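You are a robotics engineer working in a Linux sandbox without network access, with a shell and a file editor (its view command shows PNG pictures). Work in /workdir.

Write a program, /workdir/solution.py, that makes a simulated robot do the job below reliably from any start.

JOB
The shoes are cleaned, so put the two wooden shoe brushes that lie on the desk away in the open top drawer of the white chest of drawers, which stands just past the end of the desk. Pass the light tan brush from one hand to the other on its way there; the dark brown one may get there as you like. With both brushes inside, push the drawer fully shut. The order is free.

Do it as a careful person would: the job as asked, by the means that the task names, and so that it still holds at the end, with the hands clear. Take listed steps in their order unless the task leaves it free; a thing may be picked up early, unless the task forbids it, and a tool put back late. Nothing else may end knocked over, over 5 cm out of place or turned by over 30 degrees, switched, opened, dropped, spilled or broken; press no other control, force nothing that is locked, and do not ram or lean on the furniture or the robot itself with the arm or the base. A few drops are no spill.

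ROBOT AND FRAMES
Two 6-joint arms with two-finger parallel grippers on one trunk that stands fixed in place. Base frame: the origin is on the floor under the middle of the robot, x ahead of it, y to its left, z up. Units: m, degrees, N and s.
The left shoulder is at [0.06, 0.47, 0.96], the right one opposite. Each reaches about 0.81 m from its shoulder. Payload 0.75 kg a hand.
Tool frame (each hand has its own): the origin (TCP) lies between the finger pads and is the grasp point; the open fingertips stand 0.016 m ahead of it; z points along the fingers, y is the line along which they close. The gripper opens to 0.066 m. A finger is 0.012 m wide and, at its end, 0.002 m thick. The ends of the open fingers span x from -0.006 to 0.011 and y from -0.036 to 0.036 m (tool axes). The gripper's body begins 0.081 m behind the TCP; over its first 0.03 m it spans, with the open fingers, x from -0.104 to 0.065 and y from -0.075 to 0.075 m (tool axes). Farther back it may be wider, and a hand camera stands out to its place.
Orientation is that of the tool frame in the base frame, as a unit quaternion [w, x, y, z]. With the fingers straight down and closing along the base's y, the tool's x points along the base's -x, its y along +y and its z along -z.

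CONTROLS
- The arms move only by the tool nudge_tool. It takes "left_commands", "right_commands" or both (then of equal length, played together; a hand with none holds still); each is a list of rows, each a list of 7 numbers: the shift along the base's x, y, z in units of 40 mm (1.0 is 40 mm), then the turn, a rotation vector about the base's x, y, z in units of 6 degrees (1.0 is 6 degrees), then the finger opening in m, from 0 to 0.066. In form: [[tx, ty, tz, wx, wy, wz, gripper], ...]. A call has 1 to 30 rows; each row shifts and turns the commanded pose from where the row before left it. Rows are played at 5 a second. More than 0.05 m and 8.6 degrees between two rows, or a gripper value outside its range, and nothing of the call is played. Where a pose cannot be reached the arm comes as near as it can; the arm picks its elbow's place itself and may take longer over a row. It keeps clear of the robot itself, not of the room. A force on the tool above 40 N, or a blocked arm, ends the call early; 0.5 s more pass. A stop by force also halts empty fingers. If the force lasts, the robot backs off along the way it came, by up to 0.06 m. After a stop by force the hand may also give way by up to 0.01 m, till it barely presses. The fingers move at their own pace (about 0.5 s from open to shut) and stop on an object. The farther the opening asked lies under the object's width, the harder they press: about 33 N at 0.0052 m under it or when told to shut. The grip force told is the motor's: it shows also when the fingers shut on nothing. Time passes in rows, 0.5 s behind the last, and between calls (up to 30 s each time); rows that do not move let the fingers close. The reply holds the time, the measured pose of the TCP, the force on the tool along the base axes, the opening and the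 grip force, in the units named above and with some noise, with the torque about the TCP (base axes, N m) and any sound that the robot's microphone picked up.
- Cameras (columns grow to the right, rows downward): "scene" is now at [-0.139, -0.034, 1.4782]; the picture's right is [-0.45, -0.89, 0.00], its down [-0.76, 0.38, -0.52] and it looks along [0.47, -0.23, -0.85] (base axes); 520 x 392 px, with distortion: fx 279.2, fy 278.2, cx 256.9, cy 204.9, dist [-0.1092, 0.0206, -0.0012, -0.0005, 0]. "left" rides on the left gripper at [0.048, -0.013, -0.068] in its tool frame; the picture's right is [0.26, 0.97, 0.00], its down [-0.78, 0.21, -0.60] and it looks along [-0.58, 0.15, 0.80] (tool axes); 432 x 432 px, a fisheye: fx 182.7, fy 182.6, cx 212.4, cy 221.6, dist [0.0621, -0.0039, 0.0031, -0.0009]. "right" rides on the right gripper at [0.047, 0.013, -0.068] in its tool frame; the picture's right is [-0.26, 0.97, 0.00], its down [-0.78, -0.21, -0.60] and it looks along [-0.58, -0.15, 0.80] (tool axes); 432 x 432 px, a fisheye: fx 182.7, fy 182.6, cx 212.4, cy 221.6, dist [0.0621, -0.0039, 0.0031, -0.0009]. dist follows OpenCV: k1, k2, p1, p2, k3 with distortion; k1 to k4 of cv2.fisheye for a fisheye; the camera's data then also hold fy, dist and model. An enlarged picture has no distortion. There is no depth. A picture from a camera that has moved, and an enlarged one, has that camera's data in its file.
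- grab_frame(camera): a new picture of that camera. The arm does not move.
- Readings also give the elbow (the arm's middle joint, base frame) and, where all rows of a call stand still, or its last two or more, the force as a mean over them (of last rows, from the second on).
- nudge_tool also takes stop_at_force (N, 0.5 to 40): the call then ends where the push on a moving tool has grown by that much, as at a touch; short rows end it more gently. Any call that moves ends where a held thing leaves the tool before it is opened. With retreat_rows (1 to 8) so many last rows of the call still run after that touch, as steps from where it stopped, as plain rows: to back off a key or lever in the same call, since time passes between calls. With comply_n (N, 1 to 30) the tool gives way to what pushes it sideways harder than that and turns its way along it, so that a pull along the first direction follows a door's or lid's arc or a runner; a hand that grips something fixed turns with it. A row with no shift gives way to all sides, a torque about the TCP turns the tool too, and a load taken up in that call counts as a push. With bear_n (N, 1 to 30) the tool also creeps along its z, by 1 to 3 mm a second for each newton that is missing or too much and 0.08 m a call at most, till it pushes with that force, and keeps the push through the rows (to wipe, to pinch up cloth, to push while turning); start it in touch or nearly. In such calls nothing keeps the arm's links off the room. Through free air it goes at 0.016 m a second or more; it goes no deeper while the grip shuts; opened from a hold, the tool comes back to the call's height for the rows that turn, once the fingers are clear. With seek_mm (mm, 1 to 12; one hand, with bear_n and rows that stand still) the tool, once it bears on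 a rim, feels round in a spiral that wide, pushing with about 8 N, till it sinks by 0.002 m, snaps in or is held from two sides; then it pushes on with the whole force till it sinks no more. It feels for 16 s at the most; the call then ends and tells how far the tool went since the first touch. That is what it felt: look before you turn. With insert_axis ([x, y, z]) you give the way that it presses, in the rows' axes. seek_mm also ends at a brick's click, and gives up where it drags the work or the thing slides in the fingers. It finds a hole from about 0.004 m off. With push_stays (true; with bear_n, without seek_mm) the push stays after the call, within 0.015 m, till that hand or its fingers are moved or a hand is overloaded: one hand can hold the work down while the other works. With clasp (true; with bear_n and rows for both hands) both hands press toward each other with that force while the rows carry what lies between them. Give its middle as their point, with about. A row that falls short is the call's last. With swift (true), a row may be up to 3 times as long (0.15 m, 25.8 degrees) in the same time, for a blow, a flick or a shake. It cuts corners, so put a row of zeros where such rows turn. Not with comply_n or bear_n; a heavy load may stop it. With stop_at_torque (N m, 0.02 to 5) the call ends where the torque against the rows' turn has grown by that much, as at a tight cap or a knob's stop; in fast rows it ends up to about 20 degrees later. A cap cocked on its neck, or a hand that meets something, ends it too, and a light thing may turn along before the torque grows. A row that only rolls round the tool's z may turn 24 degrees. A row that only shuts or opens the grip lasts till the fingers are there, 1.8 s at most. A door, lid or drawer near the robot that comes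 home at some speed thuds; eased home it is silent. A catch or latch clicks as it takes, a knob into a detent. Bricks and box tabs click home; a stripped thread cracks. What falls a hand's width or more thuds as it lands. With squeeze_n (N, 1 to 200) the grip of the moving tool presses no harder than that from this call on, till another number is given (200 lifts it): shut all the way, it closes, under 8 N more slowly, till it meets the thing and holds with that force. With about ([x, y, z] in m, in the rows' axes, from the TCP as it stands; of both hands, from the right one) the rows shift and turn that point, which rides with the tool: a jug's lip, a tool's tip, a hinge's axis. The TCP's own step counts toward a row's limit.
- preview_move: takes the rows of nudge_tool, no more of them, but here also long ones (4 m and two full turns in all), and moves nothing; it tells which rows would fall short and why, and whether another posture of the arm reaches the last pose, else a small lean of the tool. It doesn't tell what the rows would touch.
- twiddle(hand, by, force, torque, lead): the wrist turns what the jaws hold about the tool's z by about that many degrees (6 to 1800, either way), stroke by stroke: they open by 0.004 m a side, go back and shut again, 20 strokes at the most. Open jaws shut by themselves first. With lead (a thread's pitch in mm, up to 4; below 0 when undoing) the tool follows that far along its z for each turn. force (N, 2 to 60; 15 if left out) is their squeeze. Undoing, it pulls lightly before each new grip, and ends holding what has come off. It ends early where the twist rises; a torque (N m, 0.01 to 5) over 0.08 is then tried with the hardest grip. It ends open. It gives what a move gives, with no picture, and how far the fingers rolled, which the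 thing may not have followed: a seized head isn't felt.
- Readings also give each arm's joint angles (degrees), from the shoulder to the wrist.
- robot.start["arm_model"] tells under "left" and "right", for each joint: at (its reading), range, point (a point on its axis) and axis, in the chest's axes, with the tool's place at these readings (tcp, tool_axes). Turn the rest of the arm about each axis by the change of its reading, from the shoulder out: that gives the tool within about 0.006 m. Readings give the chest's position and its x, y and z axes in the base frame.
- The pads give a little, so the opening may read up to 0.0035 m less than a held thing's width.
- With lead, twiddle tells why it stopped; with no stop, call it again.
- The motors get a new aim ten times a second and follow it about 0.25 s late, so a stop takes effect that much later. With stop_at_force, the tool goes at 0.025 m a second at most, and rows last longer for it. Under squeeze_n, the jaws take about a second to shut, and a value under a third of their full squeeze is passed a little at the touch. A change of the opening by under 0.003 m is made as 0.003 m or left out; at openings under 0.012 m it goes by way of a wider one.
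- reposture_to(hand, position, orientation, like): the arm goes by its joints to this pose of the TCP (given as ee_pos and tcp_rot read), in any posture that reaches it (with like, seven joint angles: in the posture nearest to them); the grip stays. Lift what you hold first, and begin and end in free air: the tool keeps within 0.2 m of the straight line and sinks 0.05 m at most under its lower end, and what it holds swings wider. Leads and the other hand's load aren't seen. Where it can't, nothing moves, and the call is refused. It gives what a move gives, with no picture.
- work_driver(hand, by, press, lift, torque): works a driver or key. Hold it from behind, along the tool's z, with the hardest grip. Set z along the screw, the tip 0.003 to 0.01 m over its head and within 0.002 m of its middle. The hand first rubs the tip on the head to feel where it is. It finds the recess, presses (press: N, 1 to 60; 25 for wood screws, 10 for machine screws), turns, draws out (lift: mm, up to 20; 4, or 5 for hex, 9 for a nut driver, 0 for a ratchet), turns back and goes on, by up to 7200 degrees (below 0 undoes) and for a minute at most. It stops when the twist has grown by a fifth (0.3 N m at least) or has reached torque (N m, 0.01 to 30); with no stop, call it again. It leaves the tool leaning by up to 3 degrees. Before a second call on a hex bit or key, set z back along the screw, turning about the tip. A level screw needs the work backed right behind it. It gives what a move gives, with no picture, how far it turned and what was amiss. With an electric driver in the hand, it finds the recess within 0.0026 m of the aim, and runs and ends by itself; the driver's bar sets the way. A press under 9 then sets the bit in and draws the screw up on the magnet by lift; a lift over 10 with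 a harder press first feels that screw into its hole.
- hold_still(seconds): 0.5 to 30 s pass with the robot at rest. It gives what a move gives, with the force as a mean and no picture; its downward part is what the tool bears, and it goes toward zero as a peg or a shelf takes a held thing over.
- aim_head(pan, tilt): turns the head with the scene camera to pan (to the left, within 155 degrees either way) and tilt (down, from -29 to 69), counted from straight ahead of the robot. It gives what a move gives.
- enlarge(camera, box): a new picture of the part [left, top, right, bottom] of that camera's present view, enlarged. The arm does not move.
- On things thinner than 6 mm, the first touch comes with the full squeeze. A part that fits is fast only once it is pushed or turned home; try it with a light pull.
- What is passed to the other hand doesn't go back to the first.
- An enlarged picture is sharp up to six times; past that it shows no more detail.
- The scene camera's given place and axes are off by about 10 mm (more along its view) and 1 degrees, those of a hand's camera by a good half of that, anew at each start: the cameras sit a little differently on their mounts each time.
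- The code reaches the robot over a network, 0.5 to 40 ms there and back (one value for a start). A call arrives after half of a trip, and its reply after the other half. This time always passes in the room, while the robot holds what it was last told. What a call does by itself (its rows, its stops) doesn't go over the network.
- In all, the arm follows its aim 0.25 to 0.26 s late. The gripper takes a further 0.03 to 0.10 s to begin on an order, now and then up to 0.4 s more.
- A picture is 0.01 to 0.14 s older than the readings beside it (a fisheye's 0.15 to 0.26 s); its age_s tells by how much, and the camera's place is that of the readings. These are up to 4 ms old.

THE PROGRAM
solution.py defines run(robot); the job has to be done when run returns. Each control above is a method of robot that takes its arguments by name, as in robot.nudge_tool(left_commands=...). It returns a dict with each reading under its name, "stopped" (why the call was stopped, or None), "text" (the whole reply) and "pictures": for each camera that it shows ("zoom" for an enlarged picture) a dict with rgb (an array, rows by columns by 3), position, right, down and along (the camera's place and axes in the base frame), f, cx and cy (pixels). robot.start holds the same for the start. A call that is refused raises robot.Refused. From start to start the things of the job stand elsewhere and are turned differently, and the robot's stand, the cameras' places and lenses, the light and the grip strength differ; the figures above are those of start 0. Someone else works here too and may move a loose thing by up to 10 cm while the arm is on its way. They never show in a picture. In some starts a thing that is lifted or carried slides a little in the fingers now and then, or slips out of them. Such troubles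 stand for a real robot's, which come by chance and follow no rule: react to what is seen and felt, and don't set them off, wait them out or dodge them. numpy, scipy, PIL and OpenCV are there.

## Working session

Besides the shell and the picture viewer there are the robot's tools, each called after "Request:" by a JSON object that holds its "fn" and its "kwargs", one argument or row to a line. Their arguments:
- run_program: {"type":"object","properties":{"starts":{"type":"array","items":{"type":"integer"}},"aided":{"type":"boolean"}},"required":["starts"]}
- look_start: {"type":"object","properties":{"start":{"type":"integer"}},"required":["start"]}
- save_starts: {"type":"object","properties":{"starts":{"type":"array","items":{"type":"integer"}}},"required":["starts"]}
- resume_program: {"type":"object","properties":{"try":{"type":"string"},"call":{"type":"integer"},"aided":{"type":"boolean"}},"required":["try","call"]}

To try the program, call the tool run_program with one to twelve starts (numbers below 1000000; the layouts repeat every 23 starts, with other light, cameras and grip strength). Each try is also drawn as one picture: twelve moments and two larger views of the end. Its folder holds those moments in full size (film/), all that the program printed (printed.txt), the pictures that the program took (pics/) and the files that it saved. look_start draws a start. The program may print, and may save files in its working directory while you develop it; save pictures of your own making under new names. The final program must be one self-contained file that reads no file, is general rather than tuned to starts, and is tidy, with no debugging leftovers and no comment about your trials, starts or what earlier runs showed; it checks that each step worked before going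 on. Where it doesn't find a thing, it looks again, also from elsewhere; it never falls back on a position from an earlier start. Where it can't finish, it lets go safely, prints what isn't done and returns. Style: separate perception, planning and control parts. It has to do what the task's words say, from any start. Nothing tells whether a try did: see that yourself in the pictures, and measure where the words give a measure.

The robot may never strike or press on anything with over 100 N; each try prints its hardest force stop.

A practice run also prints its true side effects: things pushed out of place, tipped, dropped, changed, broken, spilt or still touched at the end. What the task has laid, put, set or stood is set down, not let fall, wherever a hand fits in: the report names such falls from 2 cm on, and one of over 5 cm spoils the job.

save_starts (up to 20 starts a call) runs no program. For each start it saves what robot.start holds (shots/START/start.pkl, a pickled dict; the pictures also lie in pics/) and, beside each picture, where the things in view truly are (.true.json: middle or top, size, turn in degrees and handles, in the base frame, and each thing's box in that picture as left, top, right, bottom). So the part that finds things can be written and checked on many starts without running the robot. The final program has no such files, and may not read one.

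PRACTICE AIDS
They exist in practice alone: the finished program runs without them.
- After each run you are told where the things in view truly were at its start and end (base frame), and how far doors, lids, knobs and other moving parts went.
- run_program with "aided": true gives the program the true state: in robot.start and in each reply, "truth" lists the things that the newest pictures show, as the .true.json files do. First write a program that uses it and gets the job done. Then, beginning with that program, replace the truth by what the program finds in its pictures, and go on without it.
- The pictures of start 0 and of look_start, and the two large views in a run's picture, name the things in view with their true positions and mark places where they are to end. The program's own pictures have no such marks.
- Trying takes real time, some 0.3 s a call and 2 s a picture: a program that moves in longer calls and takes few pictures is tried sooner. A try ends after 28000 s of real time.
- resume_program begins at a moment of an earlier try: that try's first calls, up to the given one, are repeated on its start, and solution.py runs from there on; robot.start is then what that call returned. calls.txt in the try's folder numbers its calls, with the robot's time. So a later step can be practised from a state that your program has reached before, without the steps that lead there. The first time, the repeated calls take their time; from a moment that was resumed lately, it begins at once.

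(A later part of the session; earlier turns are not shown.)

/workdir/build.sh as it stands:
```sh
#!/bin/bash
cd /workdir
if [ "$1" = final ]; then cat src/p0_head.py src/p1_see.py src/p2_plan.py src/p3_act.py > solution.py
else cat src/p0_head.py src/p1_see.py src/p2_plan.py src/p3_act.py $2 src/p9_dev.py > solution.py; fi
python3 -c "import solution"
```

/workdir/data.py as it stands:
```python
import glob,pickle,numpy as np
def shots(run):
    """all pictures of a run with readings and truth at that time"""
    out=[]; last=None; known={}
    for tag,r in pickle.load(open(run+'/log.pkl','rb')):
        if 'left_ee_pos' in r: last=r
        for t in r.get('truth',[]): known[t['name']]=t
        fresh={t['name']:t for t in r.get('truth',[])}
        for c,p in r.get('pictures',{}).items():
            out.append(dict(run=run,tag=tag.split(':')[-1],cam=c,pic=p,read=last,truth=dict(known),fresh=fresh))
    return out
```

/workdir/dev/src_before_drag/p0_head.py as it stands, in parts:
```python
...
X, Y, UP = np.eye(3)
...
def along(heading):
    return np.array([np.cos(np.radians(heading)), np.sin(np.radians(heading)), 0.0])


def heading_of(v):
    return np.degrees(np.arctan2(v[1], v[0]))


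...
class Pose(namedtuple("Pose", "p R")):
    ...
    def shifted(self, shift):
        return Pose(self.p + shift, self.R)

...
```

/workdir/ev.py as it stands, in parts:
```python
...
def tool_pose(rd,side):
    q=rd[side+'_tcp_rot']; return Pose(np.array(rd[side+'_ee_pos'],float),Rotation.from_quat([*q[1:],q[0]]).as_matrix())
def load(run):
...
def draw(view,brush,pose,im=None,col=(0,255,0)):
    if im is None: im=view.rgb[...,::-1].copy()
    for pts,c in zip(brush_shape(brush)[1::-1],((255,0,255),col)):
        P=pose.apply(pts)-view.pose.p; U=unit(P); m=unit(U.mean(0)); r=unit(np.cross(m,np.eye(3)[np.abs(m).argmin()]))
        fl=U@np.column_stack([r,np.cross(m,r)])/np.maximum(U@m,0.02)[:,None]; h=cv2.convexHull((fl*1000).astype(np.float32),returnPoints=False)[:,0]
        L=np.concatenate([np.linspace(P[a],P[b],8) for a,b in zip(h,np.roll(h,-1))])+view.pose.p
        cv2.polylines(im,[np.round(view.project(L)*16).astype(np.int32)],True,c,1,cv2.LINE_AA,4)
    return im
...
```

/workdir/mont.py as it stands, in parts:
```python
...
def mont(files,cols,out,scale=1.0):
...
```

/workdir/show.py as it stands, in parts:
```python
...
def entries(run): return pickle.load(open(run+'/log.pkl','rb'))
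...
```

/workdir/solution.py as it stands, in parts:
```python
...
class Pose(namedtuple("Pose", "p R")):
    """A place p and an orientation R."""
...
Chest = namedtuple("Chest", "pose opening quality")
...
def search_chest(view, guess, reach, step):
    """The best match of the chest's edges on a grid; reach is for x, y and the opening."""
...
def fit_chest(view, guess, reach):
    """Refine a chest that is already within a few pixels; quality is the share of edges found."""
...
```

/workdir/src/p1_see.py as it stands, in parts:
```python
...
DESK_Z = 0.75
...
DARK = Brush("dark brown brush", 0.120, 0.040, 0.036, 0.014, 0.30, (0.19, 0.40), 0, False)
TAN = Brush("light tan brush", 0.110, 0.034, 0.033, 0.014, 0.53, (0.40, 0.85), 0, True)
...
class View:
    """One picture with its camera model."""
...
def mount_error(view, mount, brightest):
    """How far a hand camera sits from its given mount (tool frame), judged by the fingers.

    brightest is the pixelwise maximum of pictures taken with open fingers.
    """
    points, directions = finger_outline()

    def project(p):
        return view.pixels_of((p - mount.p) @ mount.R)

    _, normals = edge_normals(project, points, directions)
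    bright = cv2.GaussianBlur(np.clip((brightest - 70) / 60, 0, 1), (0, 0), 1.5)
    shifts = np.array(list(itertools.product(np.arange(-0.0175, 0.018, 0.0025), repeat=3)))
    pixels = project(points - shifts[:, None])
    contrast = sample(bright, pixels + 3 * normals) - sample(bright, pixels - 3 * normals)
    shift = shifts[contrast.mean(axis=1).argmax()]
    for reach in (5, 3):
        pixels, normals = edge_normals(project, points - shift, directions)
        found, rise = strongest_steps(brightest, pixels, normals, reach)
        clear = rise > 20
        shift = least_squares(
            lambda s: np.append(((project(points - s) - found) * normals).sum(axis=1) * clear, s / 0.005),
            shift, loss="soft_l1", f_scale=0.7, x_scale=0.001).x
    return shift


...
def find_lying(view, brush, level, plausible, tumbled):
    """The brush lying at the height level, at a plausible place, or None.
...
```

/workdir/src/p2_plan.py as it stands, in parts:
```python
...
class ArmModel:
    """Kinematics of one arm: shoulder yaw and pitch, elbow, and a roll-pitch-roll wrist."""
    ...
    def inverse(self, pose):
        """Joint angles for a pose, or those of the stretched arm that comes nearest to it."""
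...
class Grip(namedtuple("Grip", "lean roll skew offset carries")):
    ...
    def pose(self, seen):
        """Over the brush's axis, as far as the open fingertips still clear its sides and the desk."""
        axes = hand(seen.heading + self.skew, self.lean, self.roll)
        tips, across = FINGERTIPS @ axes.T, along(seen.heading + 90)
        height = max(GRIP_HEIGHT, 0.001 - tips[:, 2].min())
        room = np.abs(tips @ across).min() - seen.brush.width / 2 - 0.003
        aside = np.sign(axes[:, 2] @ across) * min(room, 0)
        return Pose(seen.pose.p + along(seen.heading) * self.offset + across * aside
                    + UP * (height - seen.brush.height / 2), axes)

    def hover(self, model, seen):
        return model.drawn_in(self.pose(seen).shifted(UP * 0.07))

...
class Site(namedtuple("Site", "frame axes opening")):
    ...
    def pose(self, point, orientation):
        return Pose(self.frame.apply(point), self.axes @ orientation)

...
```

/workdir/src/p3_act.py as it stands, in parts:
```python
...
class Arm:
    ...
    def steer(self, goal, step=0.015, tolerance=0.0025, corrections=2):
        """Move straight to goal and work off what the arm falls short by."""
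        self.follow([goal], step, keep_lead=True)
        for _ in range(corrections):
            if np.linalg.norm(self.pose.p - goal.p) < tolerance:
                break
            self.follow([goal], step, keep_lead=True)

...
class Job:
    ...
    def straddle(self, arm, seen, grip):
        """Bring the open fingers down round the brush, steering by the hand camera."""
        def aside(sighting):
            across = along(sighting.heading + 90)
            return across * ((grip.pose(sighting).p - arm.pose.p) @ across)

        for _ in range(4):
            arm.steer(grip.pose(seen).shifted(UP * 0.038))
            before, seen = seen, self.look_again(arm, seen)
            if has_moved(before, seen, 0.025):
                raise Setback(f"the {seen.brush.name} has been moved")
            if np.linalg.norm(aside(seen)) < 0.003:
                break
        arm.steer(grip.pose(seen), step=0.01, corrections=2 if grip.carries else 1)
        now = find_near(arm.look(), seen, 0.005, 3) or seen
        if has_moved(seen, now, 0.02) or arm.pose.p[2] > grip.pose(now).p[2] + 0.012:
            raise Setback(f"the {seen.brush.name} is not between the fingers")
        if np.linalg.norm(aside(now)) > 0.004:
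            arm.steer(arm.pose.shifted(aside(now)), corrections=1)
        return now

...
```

View /workdir/runs/026_start150/film.png

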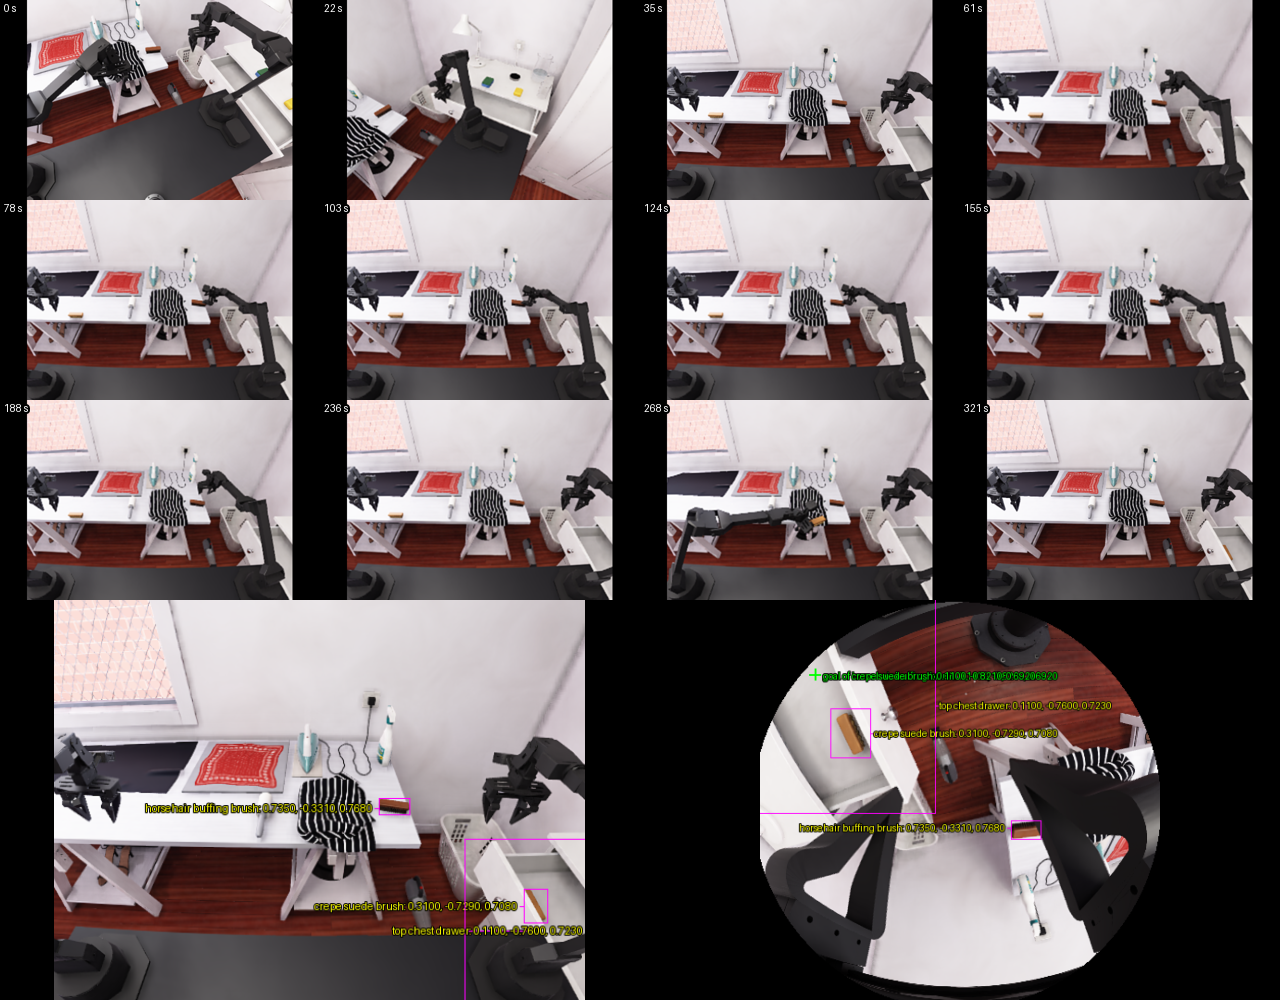

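```bash
cd /workdir && cat > up.py <<'E'
"""python3 up.py run side cols scale n n n : hand pictures of an unlogged run, with the tool pose"""
import sys, json, pickle, glob
from ev import *
run,side,cols,scale=sys.argv[1],sys.argv[2],int(sys.argv[3]),float(sys.argv[4])
s=pickle.load(open('shots/0/start.pkl','rb'))
mount=tool_pose(s,side).inverse()@View(s['pictures'][side]).pose
m=ArmModel(side); ims=[]
for n in sys.argv[5:]:
    f=f'runs/{run}/pics/{int(n):03d}_{side}'
    p=json.load(open(f+'.json')); p['rgb']=cv2.imread(f+'.png')[...,::-1].copy()
    v=View(p); T=v.pose@mount.inverse(); im=v.rgb[...,::-1].copy()
    y=T.R[:,1]; roll=np.degrees(np.arcsin(y[2]))
    txt=f'{n} tcp{(T.p*1000).round().astype(int)} head{heading_of(y)-90:.0f} roll{roll:.0f} tilt{np.degrees(np.arccos(-T.R[2,2])):.0f} q{m.inverse(T).round().astype(int)}'
    b=DARK if side=='right' else TAN
    seen=find_lying(v,b,DESK_Z,on_desk,False)
    if seen: draw(v,b,seen.pose,im); txt+=f' seen{(seen.pose.p*1000).round().astype(int)} h{seen.heading:.0f} s{seen.score:.2f}'
    print(txt); cv2.putText(im,n,(2,14),0,0.5,(0,255,0),1); ims.append(im)
mont(ims,cols,'v/a.png',scale)
E
ls runs/026_start150/pics | grep right.png | tr '\n' ' '; python3 up.py 026_start150 right 3 0.95 33 38 43 56 61 66 74 78
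```

```text
000_right.png 010_right.png 025_right.png 033_right.png 038_right.png 043_right.png 052_right.png 056_right.png 061_right.png 066_right.png 074_right.png 078_right.png 083_right.png 088_right.png 096_right.png 100_right.png 105_right.png 111_right.png 115_right.png 123_right.png 126_right.png 132_right.png 136_right.png 143_right.png 147_right.png 152_right.png 156_right.png 164_right.png 167_right.png 173_right.png 177_right.png 184_right.png 187_right.png 193_right.png 197_right.png 233_right.png 237_right.png 242_right.png 249_right.png 260_right.png Traceback (most recent call last):
  File "/workdir/up.py", line 7, in <module>
    m=ArmModel(side); ims=[]
      ^^^^^^^^
NameError: name 'ArmModel' is not defined
```

View /workdir/v/a.png

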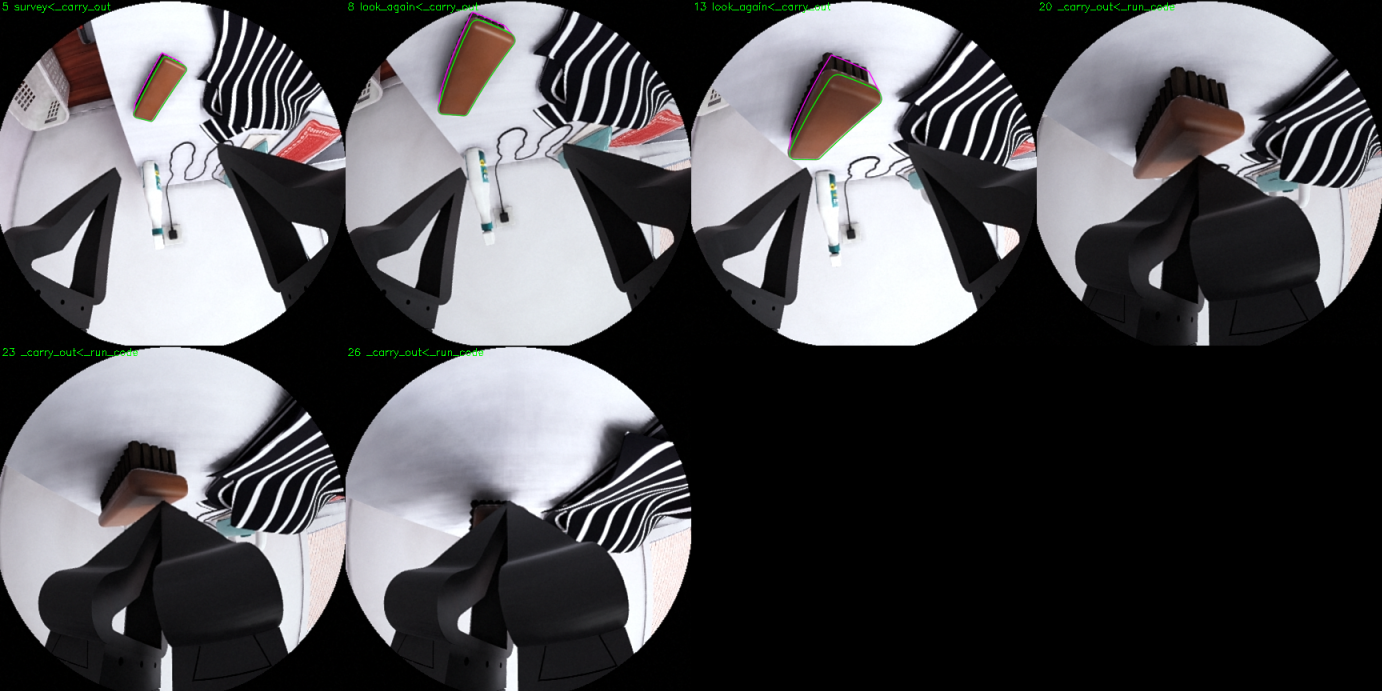

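```bash
cd /workdir && sed -i 's/^from ev import \*/from ev import *\nfrom solution import */' up.py && python3 up.py 026_start150 right 3 0.95 33 38 43 56 61 66 78 83 88
```

```text
33 tcp[ 669 -332  923] head13 roll-0 tilt22 q[13 44 50  0 64  0] seen[ 737 -358  764] h-97 s0.96
38 tcp[ 729 -389  843] head73 roll-24 tilt38 q[  1  56  49  30  48 -94] seen[ 736 -345  755] h-99 s0.90
43 tcp[ 731 -382  811] head71 roll-26 tilt39 q[  2  58  52  31  40 -95]
56 tcp[ 734 -389  857] head73 roll-26 tilt39 q[  1  55  48  30  47 -95] seen[ 735 -346  756] h-98 s0.93
61 tcp[ 729 -381  811] head71 roll-25 tilt39 q[  2  58  53  32  40 -95]
66 tcp[ 736 -374  811] head71 roll-26 tilt40 q[  2  59  50  32  40 -95]
78 tcp[ 729 -384  855] head73 roll-26 tilt43 q[   0   55   51   38   46 -102] seen[ 732 -341  755] h-99 s0.93
83 tcp[ 725 -377  811] head71 roll-25 tilt42 q[   1   57   56   41   40 -104]
88 tcp[ 730 -360  810] head71 roll-25 tilt43 q[   2   59   53   42   40 -103]
```

View /workdir/v/a.png

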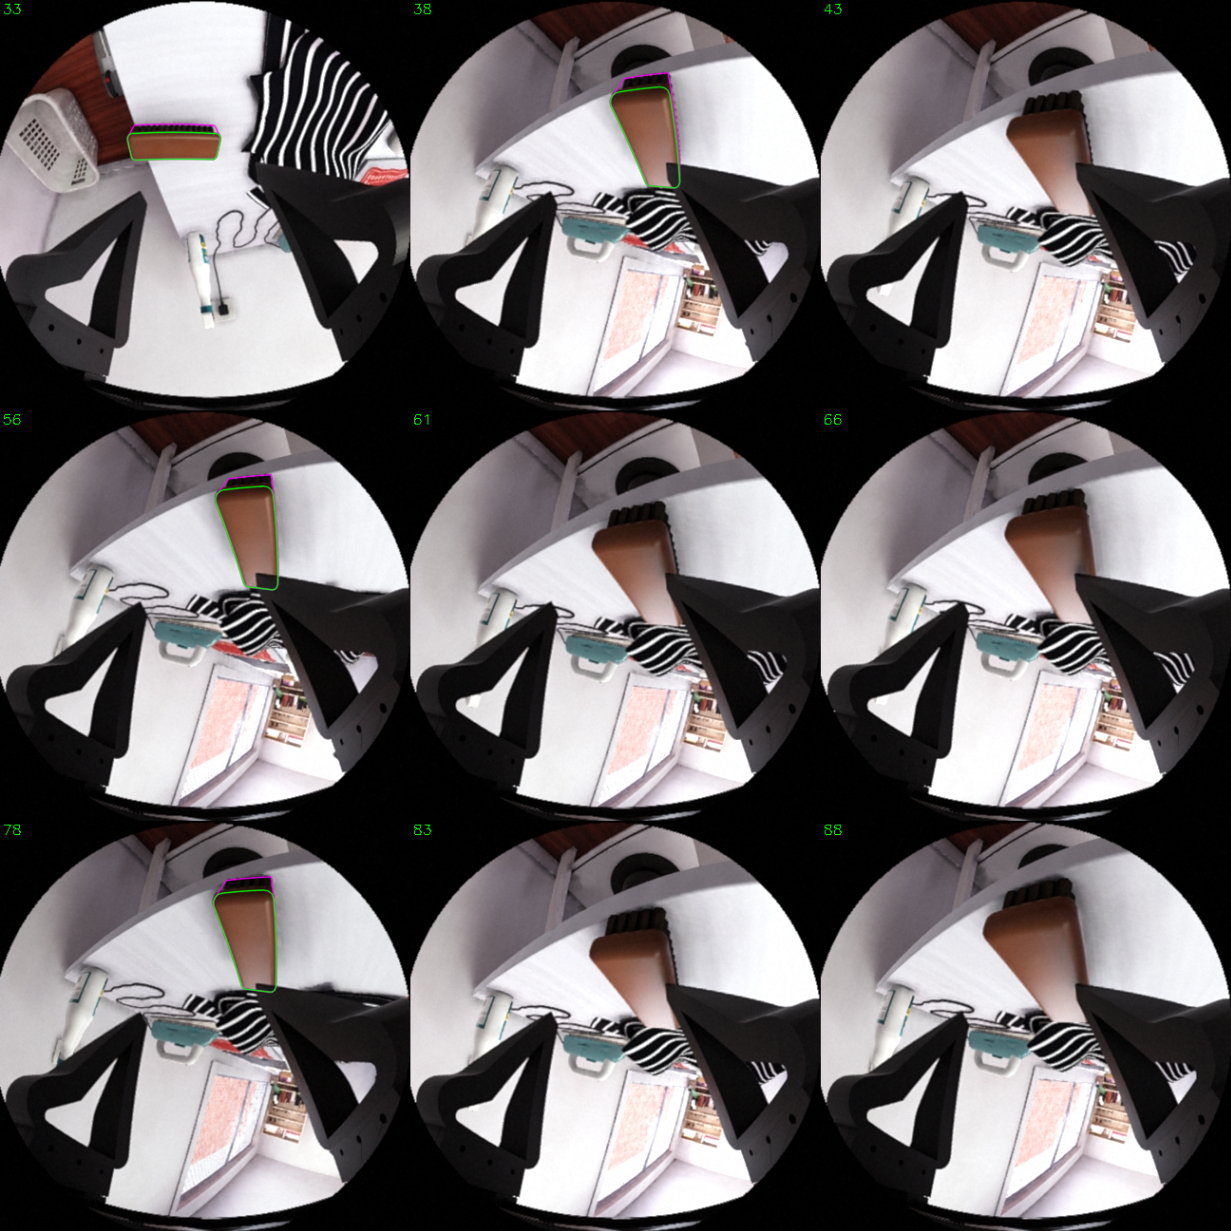

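```bash
cd /workdir && python3 - <<'E'
p='src/p2_plan.py'; s=open(p).read()
s=s.replace("seen.brush.width / 2 - 0.003\n","seen.brush.width / 2 - 0.006\n")
s=s.replace('''    def hover(self, model, seen):
''','''    def ready(self, seen):
        """Just over the brush; a slanted hand stands back, so that its lower finger comes down beside it."""
        pose, across = self.pose(seen), along(seen.heading + 90)
        return pose.shifted(UP * 0.038 - across * 0.018 * (pose.R[:, 2] @ across))

    def hover(self, model, seen):
''')
open(p,'w').write(s)
p='src/p3_act.py'; s=open(p).read()
s=s.replace('''        def aside(sighting):
            across = along(sighting.heading + 90)
            return across * ((grip.pose(sighting).p - arm.pose.p) @ across)
''','''        def aside(goal):
            across = along(seen.heading + 90)
            return across * ((goal.p - arm.pose.p) @ across)
''')
s=s.replace("arm.steer(grip.pose(seen).shifted(UP * 0.038))","arm.steer(grip.ready(seen))")
s=s.replace("if np.linalg.norm(aside(seen)) < 0.003:","if np.linalg.norm(aside(grip.ready(seen))) < 0.003:")
s=s.replace('''        if np.linalg.norm(aside(now)) > 0.004:
            arm.steer(arm.pose.shifted(aside(now)), corrections=1)''','''        error = aside(grip.pose(now))
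        if np.linalg.norm(error) > 0.004:
            arm.steer(arm.pose.shifted(error), corrections=1)''')
open(p,'w').write(s)
E
./build.sh && sed -n '/def straddle/,/def fetch/p' src/p3_act.py
```

```text
    def straddle(self, arm, seen, grip):
        """Bring the open fingers down round the brush, steering by the hand camera."""
        def aside(goal):
            across = along(seen.heading + 90)
            return across * ((goal.p - arm.pose.p) @ across)

        for _ in range(4):
            arm.steer(grip.ready(seen))
            before, seen = seen, self.look_again(arm, seen)
            if has_moved(before, seen, 0.025):
                raise Setback(f"the {seen.brush.name} has been moved")
            if np.linalg.norm(aside(grip.ready(seen))) < 0.003:
                break
        arm.steer(grip.pose(seen), step=0.01, corrections=2 if grip.carries else 1)
        now = find_near(arm.look(), seen, 0.005, 3) or seen
        if has_moved(seen, now, 0.02) or arm.pose.p[2] > grip.pose(now).p[2] + 0.012:
            raise Setback(f"the {seen.brush.name} is not between the fingers")
        error = aside(grip.pose(now))
        if np.linalg.norm(error) > 0.004:
            arm.steer(arm.pose.shifted(error), corrections=1)
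        return now

    def fetch(self, arm, seen):
```

Request:
{"fn": "run_program", "kwargs": {
  "starts": [150,50,173,175,180,176,181,162],
  "aided": true
}}

```text
start 150: the program ran to its end; ended at 227 s after 149 calls; force stops 0; side effects: none; picture: runs/027_start150/film.png
truly, at the start (base frame, m): horsehair buffing brush middle [0.735, -0.35, 0.768], turned -102.0 degrees; top chest drawer inside top [0.11, -0.851, 0.692], turned 180.0 degrees; top chest drawer middle [0.11, -0.791, 0.723], slid to 0.2 (shut 0.0, open 0.343)
truly, at the end (base frame, m): crepe suede brush middle [0.15, -0.963, 0.708], turned 178.0 degrees; top chest drawer middle [0.11, -0.991, 0.723], slid to -0.0 (shut 0.0, open 0.343)
truly, parts that move: top chest drawer slides from 0 (shut) to 343 (open) mm: 200 at the start, -0 to 230.6 on the way, -0 at the end; desk lamp switch slides from 0 (shut) to 2 (open) mm: -0 at the start, -0 to -0 on the way, -0 at the end; spray bottle trigger turns from 0 (shut) to 20 (open) degrees: -0 at the start, -0 to -0 on the way, -0 at the end; second chest drawer slides from 0 (shut) to 343 (open) mm: 0 at the start, 0 to 0 on the way, 0 at the end; lint roller drum turns from 0 (shut) to 360 (open) degrees: 0 at the start, 0 to 0 on the way, 0 at the end
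Both brushes are in the drawer and it is shut.

start 50: the program ran to its end; ended at 197 s after 132 calls; force stops 0; side effects: none; picture: runs/027_start50/film.png
truly, at the start (base frame, m): horsehair buffing brush middle [0.714, -0.345, 0.768], turned -30.0 degrees; top chest drawer inside top [0.11, -0.851, 0.692], turned 180.0 degrees; crepe suede brush middle [0.731, 0.541, 0.766], turned -133.0 degrees; top chest drawer middle [0.11, -0.791, 0.723], slid to 0.2 (shut 0.0, open 0.343)
truly, at the end (base frame, m): crepe suede brush middle [0.159, -0.96, 0.708], turned 180.0 degrees; top chest drawer middle [0.11, -0.991, 0.723], slid to -0.0 (shut 0.0, open 0.343)
truly, parts that move: top chest drawer slides from 0 (shut) to 343 (open) mm: 200 at the start, -0 to 232 on the way, -0 at the end; desk lamp switch slides from 0 (shut) to 2 (open) mm: -0 at the start, -0 to -0 on the way, -0 at the end; second chest drawer slides from 0 (shut) to 343 (open) mm: 0 at the start, 0 to 0 on the way, 0 at the end; lint roller drum turns from 0 (shut) to 360 (open) degrees: 0 at the start, 0 to 0 on the way, 0 at the end
Both brushes are in the drawer and it is shut.

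start 173: the program ran to its end; ended at 48 s after 41 calls; force stops 0; side effects: none; picture: runs/027_start173/film.png
truly, at the start (base frame, m): horsehair buffing brush middle [0.735, -0.35, 0.768], turned -102.0 degrees; top chest drawer inside top [0.11, -0.851, 0.692], turned 180.0 degrees; top chest drawer middle [0.11, -0.791, 0.723], slid to 0.2 (shut 0.0, open 0.343)
truly, at the end (base frame, m): horsehair buffing brush middle [0.735, -0.35, 0.768], turned -102.0 degrees; top chest drawer inside top [0.11, -0.851, 0.692], turned 180.0 degrees; top chest drawer middle [0.11, -0.791, 0.723], slid to 0.2 (shut 0.0, open 0.343)
truly, parts that move: top chest drawer slides from 0 (shut) to 343 (open) mm: 200 at the start, 200 to 200 on the way, 200 at the end; desk lamp switch slides from 0 (shut) to 2 (open) mm: -0 at the start, -0 to -0 on the way, -0 at the end
Setback: the drawer does not show where it was expected
Setback: the drawer does not show where it was expected
Setback: the drawer does not show where it was expected
Not done: the dark brown brush is not in the drawer; the light tan brush is not in the drawer; the light tan brush was not passed from hand to hand; the drawer is not shut.

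start 175: the program ran to its end; ended at 218 s after 155 calls; force stops 0; side effects: none; picture: runs/027_start175/film.png
truly, at the start (base frame, m): horsehair buffing brush middle [0.687, -0.411, 0.768], turned 40.0 degrees; top chest drawer inside top [0.11, -0.951, 0.692], turned 180.0 degrees; crepe suede brush middle [0.724, 0.346, 0.766], turned 58.0 degrees; top chest drawer middle [0.11, -0.891, 0.723], slid to 0.2 (shut 0.0, open 0.343)
truly, at the end (base frame, m): crepe suede brush middle [0.156, -1.062, 0.708], turned 0.0 degrees; top chest drawer middle [0.11, -1.091, 0.723], slid to -0.0 (shut 0.0, open 0.343)
truly, parts that move: top chest drawer slides from 0 (shut) to 343 (open) mm: 200 at the start, -0 to 230.2 on the way, -0 at the end; desk lamp switch slides from 0 (shut) to 2 (open) mm: -0 at the start, -0 to -0 on the way, -0 at the end; lint roller drum turns from 0 (shut) to 360 (open) degrees: 0 at the start, 0 to 0 on the way, 0 at the end; second chest drawer slides from 0 (shut) to 343 (open) mm: 0 at the start, 0 to 0 on the way, 0 at the end
Both brushes are in the drawer and it is shut.

start 180: the program ran to its end; ended at 237 s after 168 calls; force stops 0; side effects: none; picture: runs/027_start180/film.png
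truly, at the start (base frame, m): horsehair buffing brush middle [0.729, -0.409, 0.768], turned 160.0 degrees; top chest drawer inside top [0.11, -0.901, 0.692], turned 180.0 degrees; crepe suede brush middle [0.742, 0.513, 0.766], turned -74.0 degrees; top chest drawer middle [0.11, -0.841, 0.723], slid to 0.2 (shut 0.0, open 0.343); lint roller middle [0.668, 0.133, 0.776], turned 0.0 degrees
truly, at the end (base frame, m): crepe suede brush middle [0.158, -1.012, 0.708], turned 0.0 degrees; top chest drawer middle [0.11, -1.041, 0.723], slid to -0.0 (shut 0.0, open 0.343)
truly, parts that move: top chest drawer slides from 0 (shut) to 343 (open) mm: 200 at the start, -0 to 229.4 on the way, -0 at the end; desk lamp switch slides from 0 (shut) to 2 (open) mm: -0 at the start, -0 to -0 on the way, -0 at the end; spray bottle trigger turns from 0 (shut) to 20 (open) degrees: -0 at the start, -0 to -0 on the way, -0 at the end; second chest drawer slides from 0 (shut) to 343 (open) mm: 0 at the start, 0 to 0 on the way, 0 at the end; lint roller drum turns from 0 (shut) to 360 (open) degrees: 0 at the start, 0 to 0 on the way, 0 at the end
Both brushes are in the drawer and it is shut.

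start 176: the program ran to its end; ended at 223 s after 152 calls; force stops 0; side effects: none; picture: runs/027_start176/film.png
truly, at the start (base frame, m): horsehair buffing brush middle [0.688, -0.348, 0.768], turned 109.0 degrees; top chest drawer inside top [0.06, -0.851, 0.692], turned 180.0 degrees; crepe suede brush middle [0.609, 0.51, 0.766], turned 131.0 degrees; top chest drawer middle [0.06, -0.791, 0.723], slid to 0.2 (shut 0.0, open 0.343); lint roller middle [0.618, 0.183, 0.776], turned 0.0 degrees
truly, at the end (base frame, m): crepe suede brush middle [0.104, -0.96, 0.708], turned 179.0 degrees; top chest drawer middle [0.06, -0.991, 0.723], slid to -0.0 (shut 0.0, open 0.343)
truly, parts that move: top chest drawer slides from 0 (shut) to 343 (open) mm: 200 at the start, -0 to 228.8 on the way, -0 at the end; desk lamp switch slides from 0 (shut) to 2 (open) mm: -0 at the start, -0 to -0 on the way, -0 at the end; lint roller drum turns from 0 (shut) to 360 (open) degrees: 0 at the start, 0 to 0 on the way, 0 at the end; second chest drawer slides from 0 (shut) to 343 (open) mm: 0 at the start, 0 to 0 on the way, 0 at the end
Both brushes are in the drawer and it is shut.

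start 181: the program ran to its end; ended at 200 s after 132 calls; force stops 0; side effects: none; picture: runs/027_start181/film.png
truly, at the start (base frame, m): horsehair buffing brush middle [0.668, -0.33, 0.768], turned 67.0 degrees; top chest drawer inside top [0.06, -0.851, 0.692], turned 180.0 degrees; crepe suede brush middle [0.661, 0.464, 0.766], turned 90.0 degrees; top chest drawer middle [0.06, -0.791, 0.723], slid to 0.2 (shut 0.0, open 0.343); lint roller middle [0.618, 0.183, 0.776], turned 0.0 degrees
truly, at the end (base frame, m): crepe suede brush middle [0.048, -0.957, 0.708], turned 178.0 degrees; top chest drawer middle [0.06, -0.991, 0.723], slid to -0.0 (shut 0.0, open 0.343)
truly, parts that move: top chest drawer slides from 0 (shut) to 343 (open) mm: 200 at the start, -0 to 232.1 on the way, -0 at the end; desk lamp switch slides from 0 (shut) to 2 (open) mm: -0 at the start, -0 to -0 on the way, -0 at the end; lint roller drum turns from 0 (shut) to 360 (open) degrees: 0 at the start, 0 to 0 on the way, 0 at the end; second chest drawer slides from 0 (shut) to 343 (open) mm: 0 at the start, 0 to 0 on the way, 0 at the end; third chest drawer slides from 0 (shut) to 343 (open) mm: 0 at the start, 0 to 0 on the way, 0 at the end
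Both brushes are in the drawer and it is shut.

start 162: the program ran to its end; ended at 212 s after 146 calls; force stops 4, the hardest at 40 N; side effects: none; picture: runs/027_start162/film.png
truly, at the start (base frame, m): horsehair buffing brush middle [0.691, -0.339, 0.768], turned 134.0 degrees; top chest drawer inside top [0.11, -0.851, 0.692], turned 180.0 degrees; crepe suede brush middle [0.587, 0.586, 0.766], turned -68.0 degrees; top chest drawer middle [0.11, -0.791, 0.723], slid to 0.2 (shut 0.0, open 0.343)
truly, at the end (base frame, m): crepe suede brush middle [0.107, -0.957, 0.708], turned -1.0 degrees; top chest drawer middle [0.11, -0.991, 0.723], slid to -0.0 (shut 0.0, open 0.343)
truly, parts that move: top chest drawer slides from 0 (shut) to 343 (open) mm: 200 at the start, -0 to 230.9 on the way, -0 at the end; desk lamp switch slides from 0 (shut) to 2 (open) mm: -0 at the start, -0 to -0 on the way, -0 at the end; lint roller drum turns from 0 (shut) to 360 (open) degrees: 0 at the start, 0 to 0 on the way, 0 at the end; second chest drawer slides from 0 (shut) to 343 (open) mm: 0 at the start, 0 to 0 on the way, 0 at the end; third chest drawer slides from 0 (shut) to 343 (open) mm: 0 at the start, 0 to 0 on the way, 0 at the end
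Setback: stopped in row 14 (right hand): the force on the tool passed its limit at 40 N (the readings are from after the stop); the commanded pose is now the measured one
Setback: stopped in row 6 (right hand): the force on the tool passed its limit at 40 N (the readings are from after the stop); the commanded pose is now the measured one
Setback: stopped in row 14 (right hand): the force on the tool passed its limit at 40 N (the readings are from after the stop); the commanded pose is now the measured one
Setback: stopped in row 6 (right hand): the force on the tool passed its limit at 40 N (the readings are from after the stop); the commanded pose is now the measured one
Not done: the drawer is not shut.
```

```bash
cd /workdir && python3 show.py 027_start162 118 147 | cut -c1-175; echo; python3 show.py 027_start173 0 22 3 0.9 | cut -c1-150
```

```text
118 look<shut_drawer<_run_code chest [71 -768 -9] o0.215 q0.75
119 fingers<shut_drawer r n2 d[0 0 0] p[396 -546 930] o0.0 g19 F[-9 -3 1] q[117 -45 72 119]
120 shut_drawer<_run_code r n5 d[15 -77 -126] p[407 -619 808] o0.0 g19 F[-14 8 14] q[118 -53 51 125]
121 steer<shut_drawer r n2 d[8 -28 -4] p[416 -646 803] o0.0 g18 F[-13 7 6] q[116 -54 49 122]
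122 steer<shut_drawer r n14 d[ 5 -207 1] p[429 -832 796] o0.0 g0 F[7 -4 -1] q[95 -52 42 95] STOP stopped in row 14 (right hand): the force on the t
123 fingers<release<recover r n2 d[0 0 0] p[428 -832 796] o65.7 g0 F[8 -4 -1] q[95 -52 42 95]
124 fingers<release<recover l n2 d[0 0 0] p[339 -5 937] o65.7 g0 F[-2 5 -2] q[86 -5 42 9]
125 rise<recover r n6 d[-1 0 134] p[421 -820 839] o66.1 g1 F[7 -1 3] q[92 -41 52 82] STOP stopped in row 6 (right hand): the force on the to
126 fingers<release<recover r n2 d[0 0 0] p[422 -820 838] o65.7 g0 F[5 0 2] q[92 -42 51 82]
127 fingers<release<recover l n2 d[0 0 0] p[339 -6 937] o65.7 g0 F[-1 3 -1] q[86 -5 42 9]
128 rise<recover r n4 d[1 0 91] p[419 -818 910] o65.7 g0 F[0 -1 -8] q[89 -36 60 72]
129 travel<shut_drawer r n10 d[-7 198 14] p[418 -626 937] o65.7 g0 F[14 -2 -3] q[110 -42 67 103]
131 look<shut_drawer<_run_code find_chest:None
132 fingers<shut_drawer r n2 d[0 0 0] p[416 -625 936] o0.0 g19 F[16 -2 -3] q[110 -42 67 104]
133 shut_drawer<_run_code r n5 d[ 0 0 -140] p[415 -624 808] o0.0 g18 F[2 0 6] q[117 -54 50 125]
134 steer<shut_drawer r n2 d[0 -22 -4] p[410 -644 802] o0.0 g19 F[-10 2 6] q[117 -54 49 123]
135 steer<shut_drawer r n1 d[5 -2 2] p[418 -648 804] o0.0 g19 F[-12 2 4] q[116 -54 49 122]
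136 steer<shut_drawer r n14 d[ 3 -204 0] p[426 -832 798] o0.0 g0 F[6 -3 -1] q[96 -52 41 95] STOP stopped in row 14 (right hand): the force on the t
137 fingers<release<recover r n2 d[0 0 0] p[426 -832 798] o65.7 g0 F[2 0 0] q[96 -52 41 95]
138 fingers<release<recover l n2 d[0 0 0] p[339 -6 937] o65.7 g0 F[-1 2 0] q[86 -5 42 9]
139 rise<recover<let_go r n6 d[0 0 132] p[419 -819 842] o66.1 g0 F[5 -2 3] q[93 -40 51 81] STOP stopped in row 6 (right hand): the force on the to
140 fingers<release<recover r n2 d[0 0 0] p[420 -819 842] o66.1 g0 F[5 -2 3] q[93 -40 51 81]
141 fingers<release<recover l n2 d[0 0 0] p[339 -6 937] o65.7 g0 F[-1 0 0] q[86 -5 42 9]
142 rise<recover r n4 d[0 0 88] p[415 -818 910] o66.1 g0 F[0 0 -9] q[89 -35 61 72]
143 fingers<release<recover r n2 d[0 0 0] p[415 -817 911] o66.1 g0 F[3 -1 -8] q[89 -35 61 71]
144 fingers<release<recover l n2 d[0 0 0] p[339 -6 937] o65.7 g0 F[0 1 0] q[86 -5 42 9]
145 travel<park<let_go r n19 d[-59 349 120] p[365 -475 1047] o66.1 g0 F[14 -2 3] q[103 1 87 0]
146 travel<park<let_go l n19 d[19 527 102] p[365 516 1045] o65.7 g0 F[14 0 3] q[103 0 87 -9]

1 fingers<release<recover r n2 d[0 0 0] p[294 -401 1118] o66.0 g0 F[-1 0 0] q[100 0 101 16]
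2 fingers<release<recover l n2 d[0 0 0] p[290 -6 1008] o66.0 g0 F[-7 11 -6] q[40 0 101 64]
3 travel<park<let_go r n6 d[66 -69 -68] p[360 -469 1054] o66.0 g0 F[0 1 6] q[104 0 88 0]
4 travel<park<let_go l n20 d[70 526 43] p[363 520 1055] o66.0 g0 F[15 2 6] q[101 1 89 -10]
7 scene_views<locate_chest<_run_code chest [130 -876 17] o0.073 q0.69
8 travel<measure_drawer<make_room r n15 d[-24 -362 -100] p[336 -826 948] o66.0 g0 F[-9 12 -2] q[83 0 77 -53]
10 look<measure_drawer<make_room find_chest:None
11 travel<measure_drawer<make_room r n3 d[-50 -1 0] p[286 -831 937] o66.0 g0 F[10 -14 0] q[90 0 75 -59]
13 look<measure_drawer<make_room find_chest:None
14 travel<measure_drawer<make_room r n6 d[100 2 0] p[382 -829 948] o66.0 g0 F[-13 13 -5] q[73 0 80 -49]
16 look<measure_drawer<make_room find_chest:None
17 fingers<release<recover r n2 d[0 0 0] p[382 -829 948] o66.0 g0 F[-11 11 -3] q[73 0 80 -49]
18 fingers<release<recover l n2 d[0 0 0] p[361 521 1055] o66.0 g0 F[7 2 0] q[102 1 89 -10]
19 travel<measure_drawer<make_room r n4 d[-50 -1 0] p[337 -830 935] o66.0 g0 F[12 -15 0] q[82 0 77 -54]
21 look<measure_drawer<make_room find_chest:None
22 travel<measure_drawer<make_room r n3 d[-50 -1 0] p[286 -831 937] o66.0 g0 F[10 -14 1] q[90 0 74 -59]
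```

View /workdir/v/a.png

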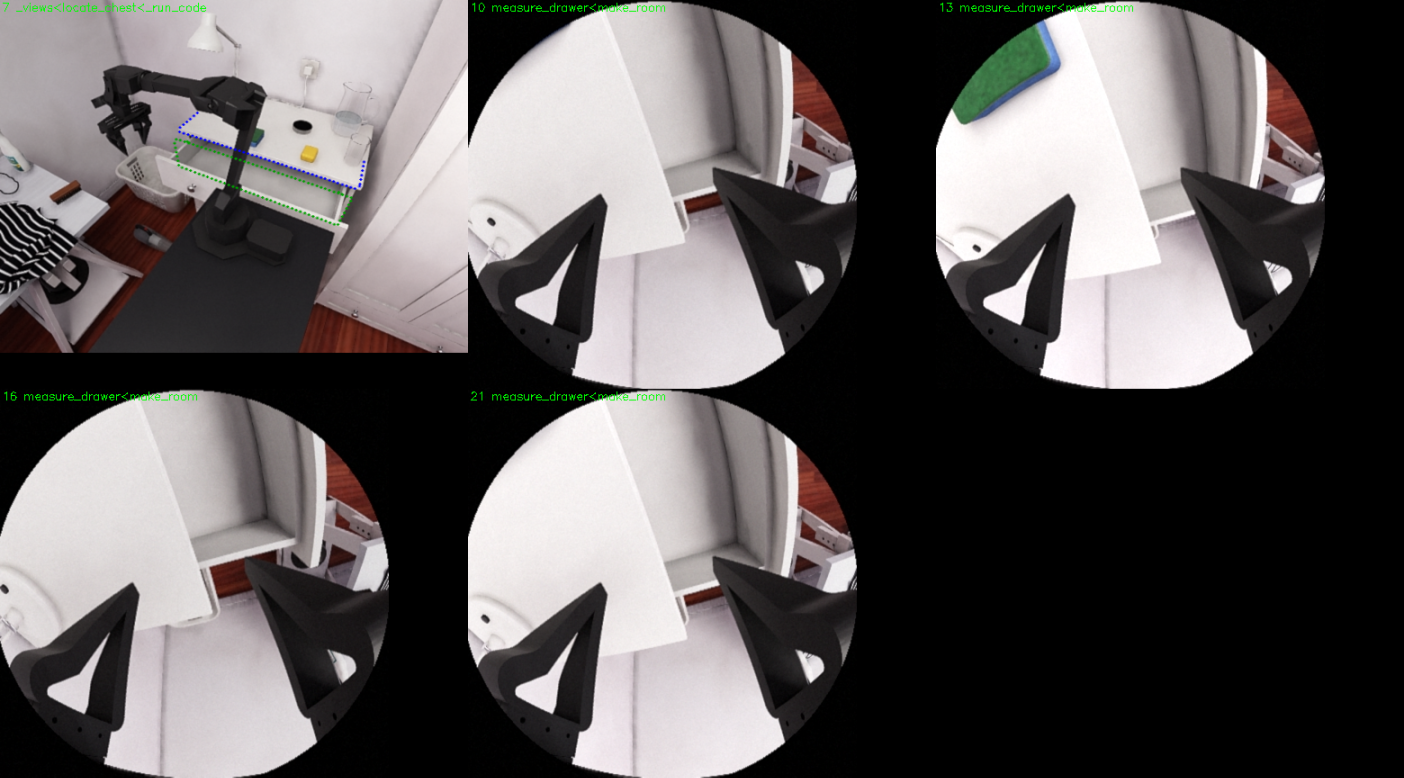

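```bash
cd /workdir && cat > sh.py <<'E'
from show import *
out=[]
for run in sorted(glob.glob('runs/01[34]*')+glob.glob('runs/020*')+glob.glob('runs/027*')):
    E=entries(run); idx=[i for i,(t,r) in enumerate(E) if 'shut_drawer' in t]
    if not idx: continue
    y=lambda i:E[i][1]['right_ee_pos'][1]*1000
    op=[t for t,r in E if 0]
    ft=[i for i in idx if E[i][0].split(':')[1].startswith(('feel','steer'))]
    down=[i for i in idx if E[i][0].split(':')[1].startswith('shut_drawer')][0]
    c=min(y(i) for i in ft); q=[f[1] and round(f[1][2],2) for i in idx for f in E[i][1].get('found',[])][:1]
    click=any('click' in str(E[i][1].get('heard')) for i in idx)
    pin=[i for i,(t,r) in enumerate(E) if 'fingers<make_room' in t]
    out.append('%s prior %+.0f post %+.0f pinch %s q%s %s'%(run[9:],y(idx[0])-c-275,y(down)-c-275,'%+.0f'%(y(pin[-1])-c-208) if pin else '-',q,'' if click else 'NOCLICK'))
for a in range(0,len(out),2): print(' | '.join(out[a:a+2]))
E
python3 sh.py; python3 show.py 027_start162 100 118 3 0.9 | grep chest | cut -c1-190; python3 - <<'E'
from show import *
from solution import *
import time
r=entries('runs/027_start173')[7][1]; v=View(r['pictures']['scene'])
for op,re in ((0.2,0.12),(0.2,0.06),(0.2,0.03)):
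    g=Chest(Pose(np.array([0.1,-0.9,0.0]),np.eye(3)),op,0); t=time.time()
    s=search_chest(v,g,(0.22,0.2,re),0.008); c=fit_chest(v,s,(0.22,0.2,re))
    print(re,s.pose.p.round(3),round(s.opening,3),round(s.quality),c.pose.p.round(3),round(c.opening,3),round(c.quality,2),round(time.time()-t,1))
qs=[]
for run in sorted(glob.glob('runs/01[34]*')+glob.glob('runs/020*')+glob.glob('runs/027*')):
    for t,r in entries(run):
        if 'locate_chest' in t and r.get('found'): f=r['found'][0][1]; qs.append(f and (round(float(f[1]),2),round(float(f[2]),2))); break
print(sorted(qs,key=lambda q:q[1] if q else 0)[:12])
E
```

```text
start0 prior -113 post -8 pinch -3 q[np.float64(0.77)]  | start1 prior -105 post +25 pinch +18 q[None] 
start12 prior -106 post -2 pinch +5 q[np.float64(0.9)]  | start14 prior -87 post +6 pinch +1 q[np.float64(0.87)] 
start15 prior -106 post +2 pinch +0 q[np.float64(0.92)]  | start20 prior -119 post -5 pinch -6 q[np.float64(0.92)] 
start10 prior -97 post -0 pinch +6 q[np.float64(0.93)]  | start17 prior -105 post +1 pinch -2 q[np.float64(0.87)] 
start18 prior -114 post +2 pinch +3 q[np.float64(0.88)]  | start2 prior -116 post -9 pinch -15 q[np.float64(0.88)] 
start21 prior -115 post +14 pinch -3 q[np.float64(0.74)]  | start22 prior -111 post +1 pinch -1 q[np.float64(0.92)] 
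start4 prior -98 post +4 pinch +10 q[np.float64(0.93)]  | start5 prior -116 post -2 pinch -1 q[np.float64(0.91)] 
start6 prior -84 post +4 pinch +11 q[np.float64(0.89)]  | start7 prior -106 post +4 pinch +2 q[np.float64(0.92)] 
start8 prior -103 post +0 pinch +5 q[np.float64(0.88)]  | start9 prior -98 post +2 pinch +7 q[np.float64(0.88)] 
start46 prior -104 post -2 pinch +6 q[np.float64(0.9)]  | start47 prior -110 post -3 pinch +12 q[np.float64(0.89)] 
start48 prior -113 post -9 pinch -14 q[np.float64(0.92)]  | start49 prior -112 post +1 pinch -3 q[np.float64(0.92)] 
start51 prior -114 post +2 pinch +6 q[np.float64(0.89)]  | start52 prior -89 post -1 pinch +5 q[np.float64(0.9)] 
start53 prior -105 post +5 pinch +2 q[np.float64(0.89)]  | start54 prior -108 post -4 pinch +3 q[np.float64(0.9)] 
start55 prior -102 post +7 pinch +13 q[np.float64(0.92)]  | start56 prior -101 post -3 pinch +3 q[np.float64(0.95)] 
start57 prior -114 post +3 pinch -2 q[np.float64(0.86)]  | start150 prior -106 post -1 pinch +5 q[np.float64(0.88)] 
start162 prior -115 post -62 pinch +16 q[np.float64(0.75)]  | start175 prior -92 post +0 pinch +0 q[np.float64(0.9)] 
start176 prior -108 post -1 pinch -2 q[np.float64(0.92)]  | start180 prior -107 post +16 pinch -5 q[np.float64(0.77)] 
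start181 prior -128 post +4 pinch -2 q[None]  | start50 prior -98 post +3 pinch +8 q[np.float64(0.94)] 
104 look<check_hold<stow find_held ligh r0 [114 -731 936] h1 pitch-3 s0.96 chest [79 -796 -1] o0.221 q0.96
118 look<shut_drawer<_run_code chest [71 -768 -9] o0.215 q0.75
0.12 [ 0.108 -0.9    0.   ] 0.096 135 [ 0.13  -0.876  0.017] 0.073 0.69 0.6
0.06 [ 0.1 -0.9  0. ] 0.224 130 [ 0.127 -0.87   0.026] 0.201 0.92 0.6
0.03 [ 0.1 -0.9  0. ] 0.224 130 [ 0.127 -0.87   0.026] 0.201 0.92 0.6
[(0.07, 0.69), (0.19, 0.81), (0.2, 0.81), (0.2, 0.89), (0.2, 0.89), (0.2, 0.89), (0.2, 0.89), (0.2, 0.91), (0.2, 0.91), (0.2, 0.91), (0.2, 0.92), (0.2, 0.93)]
```

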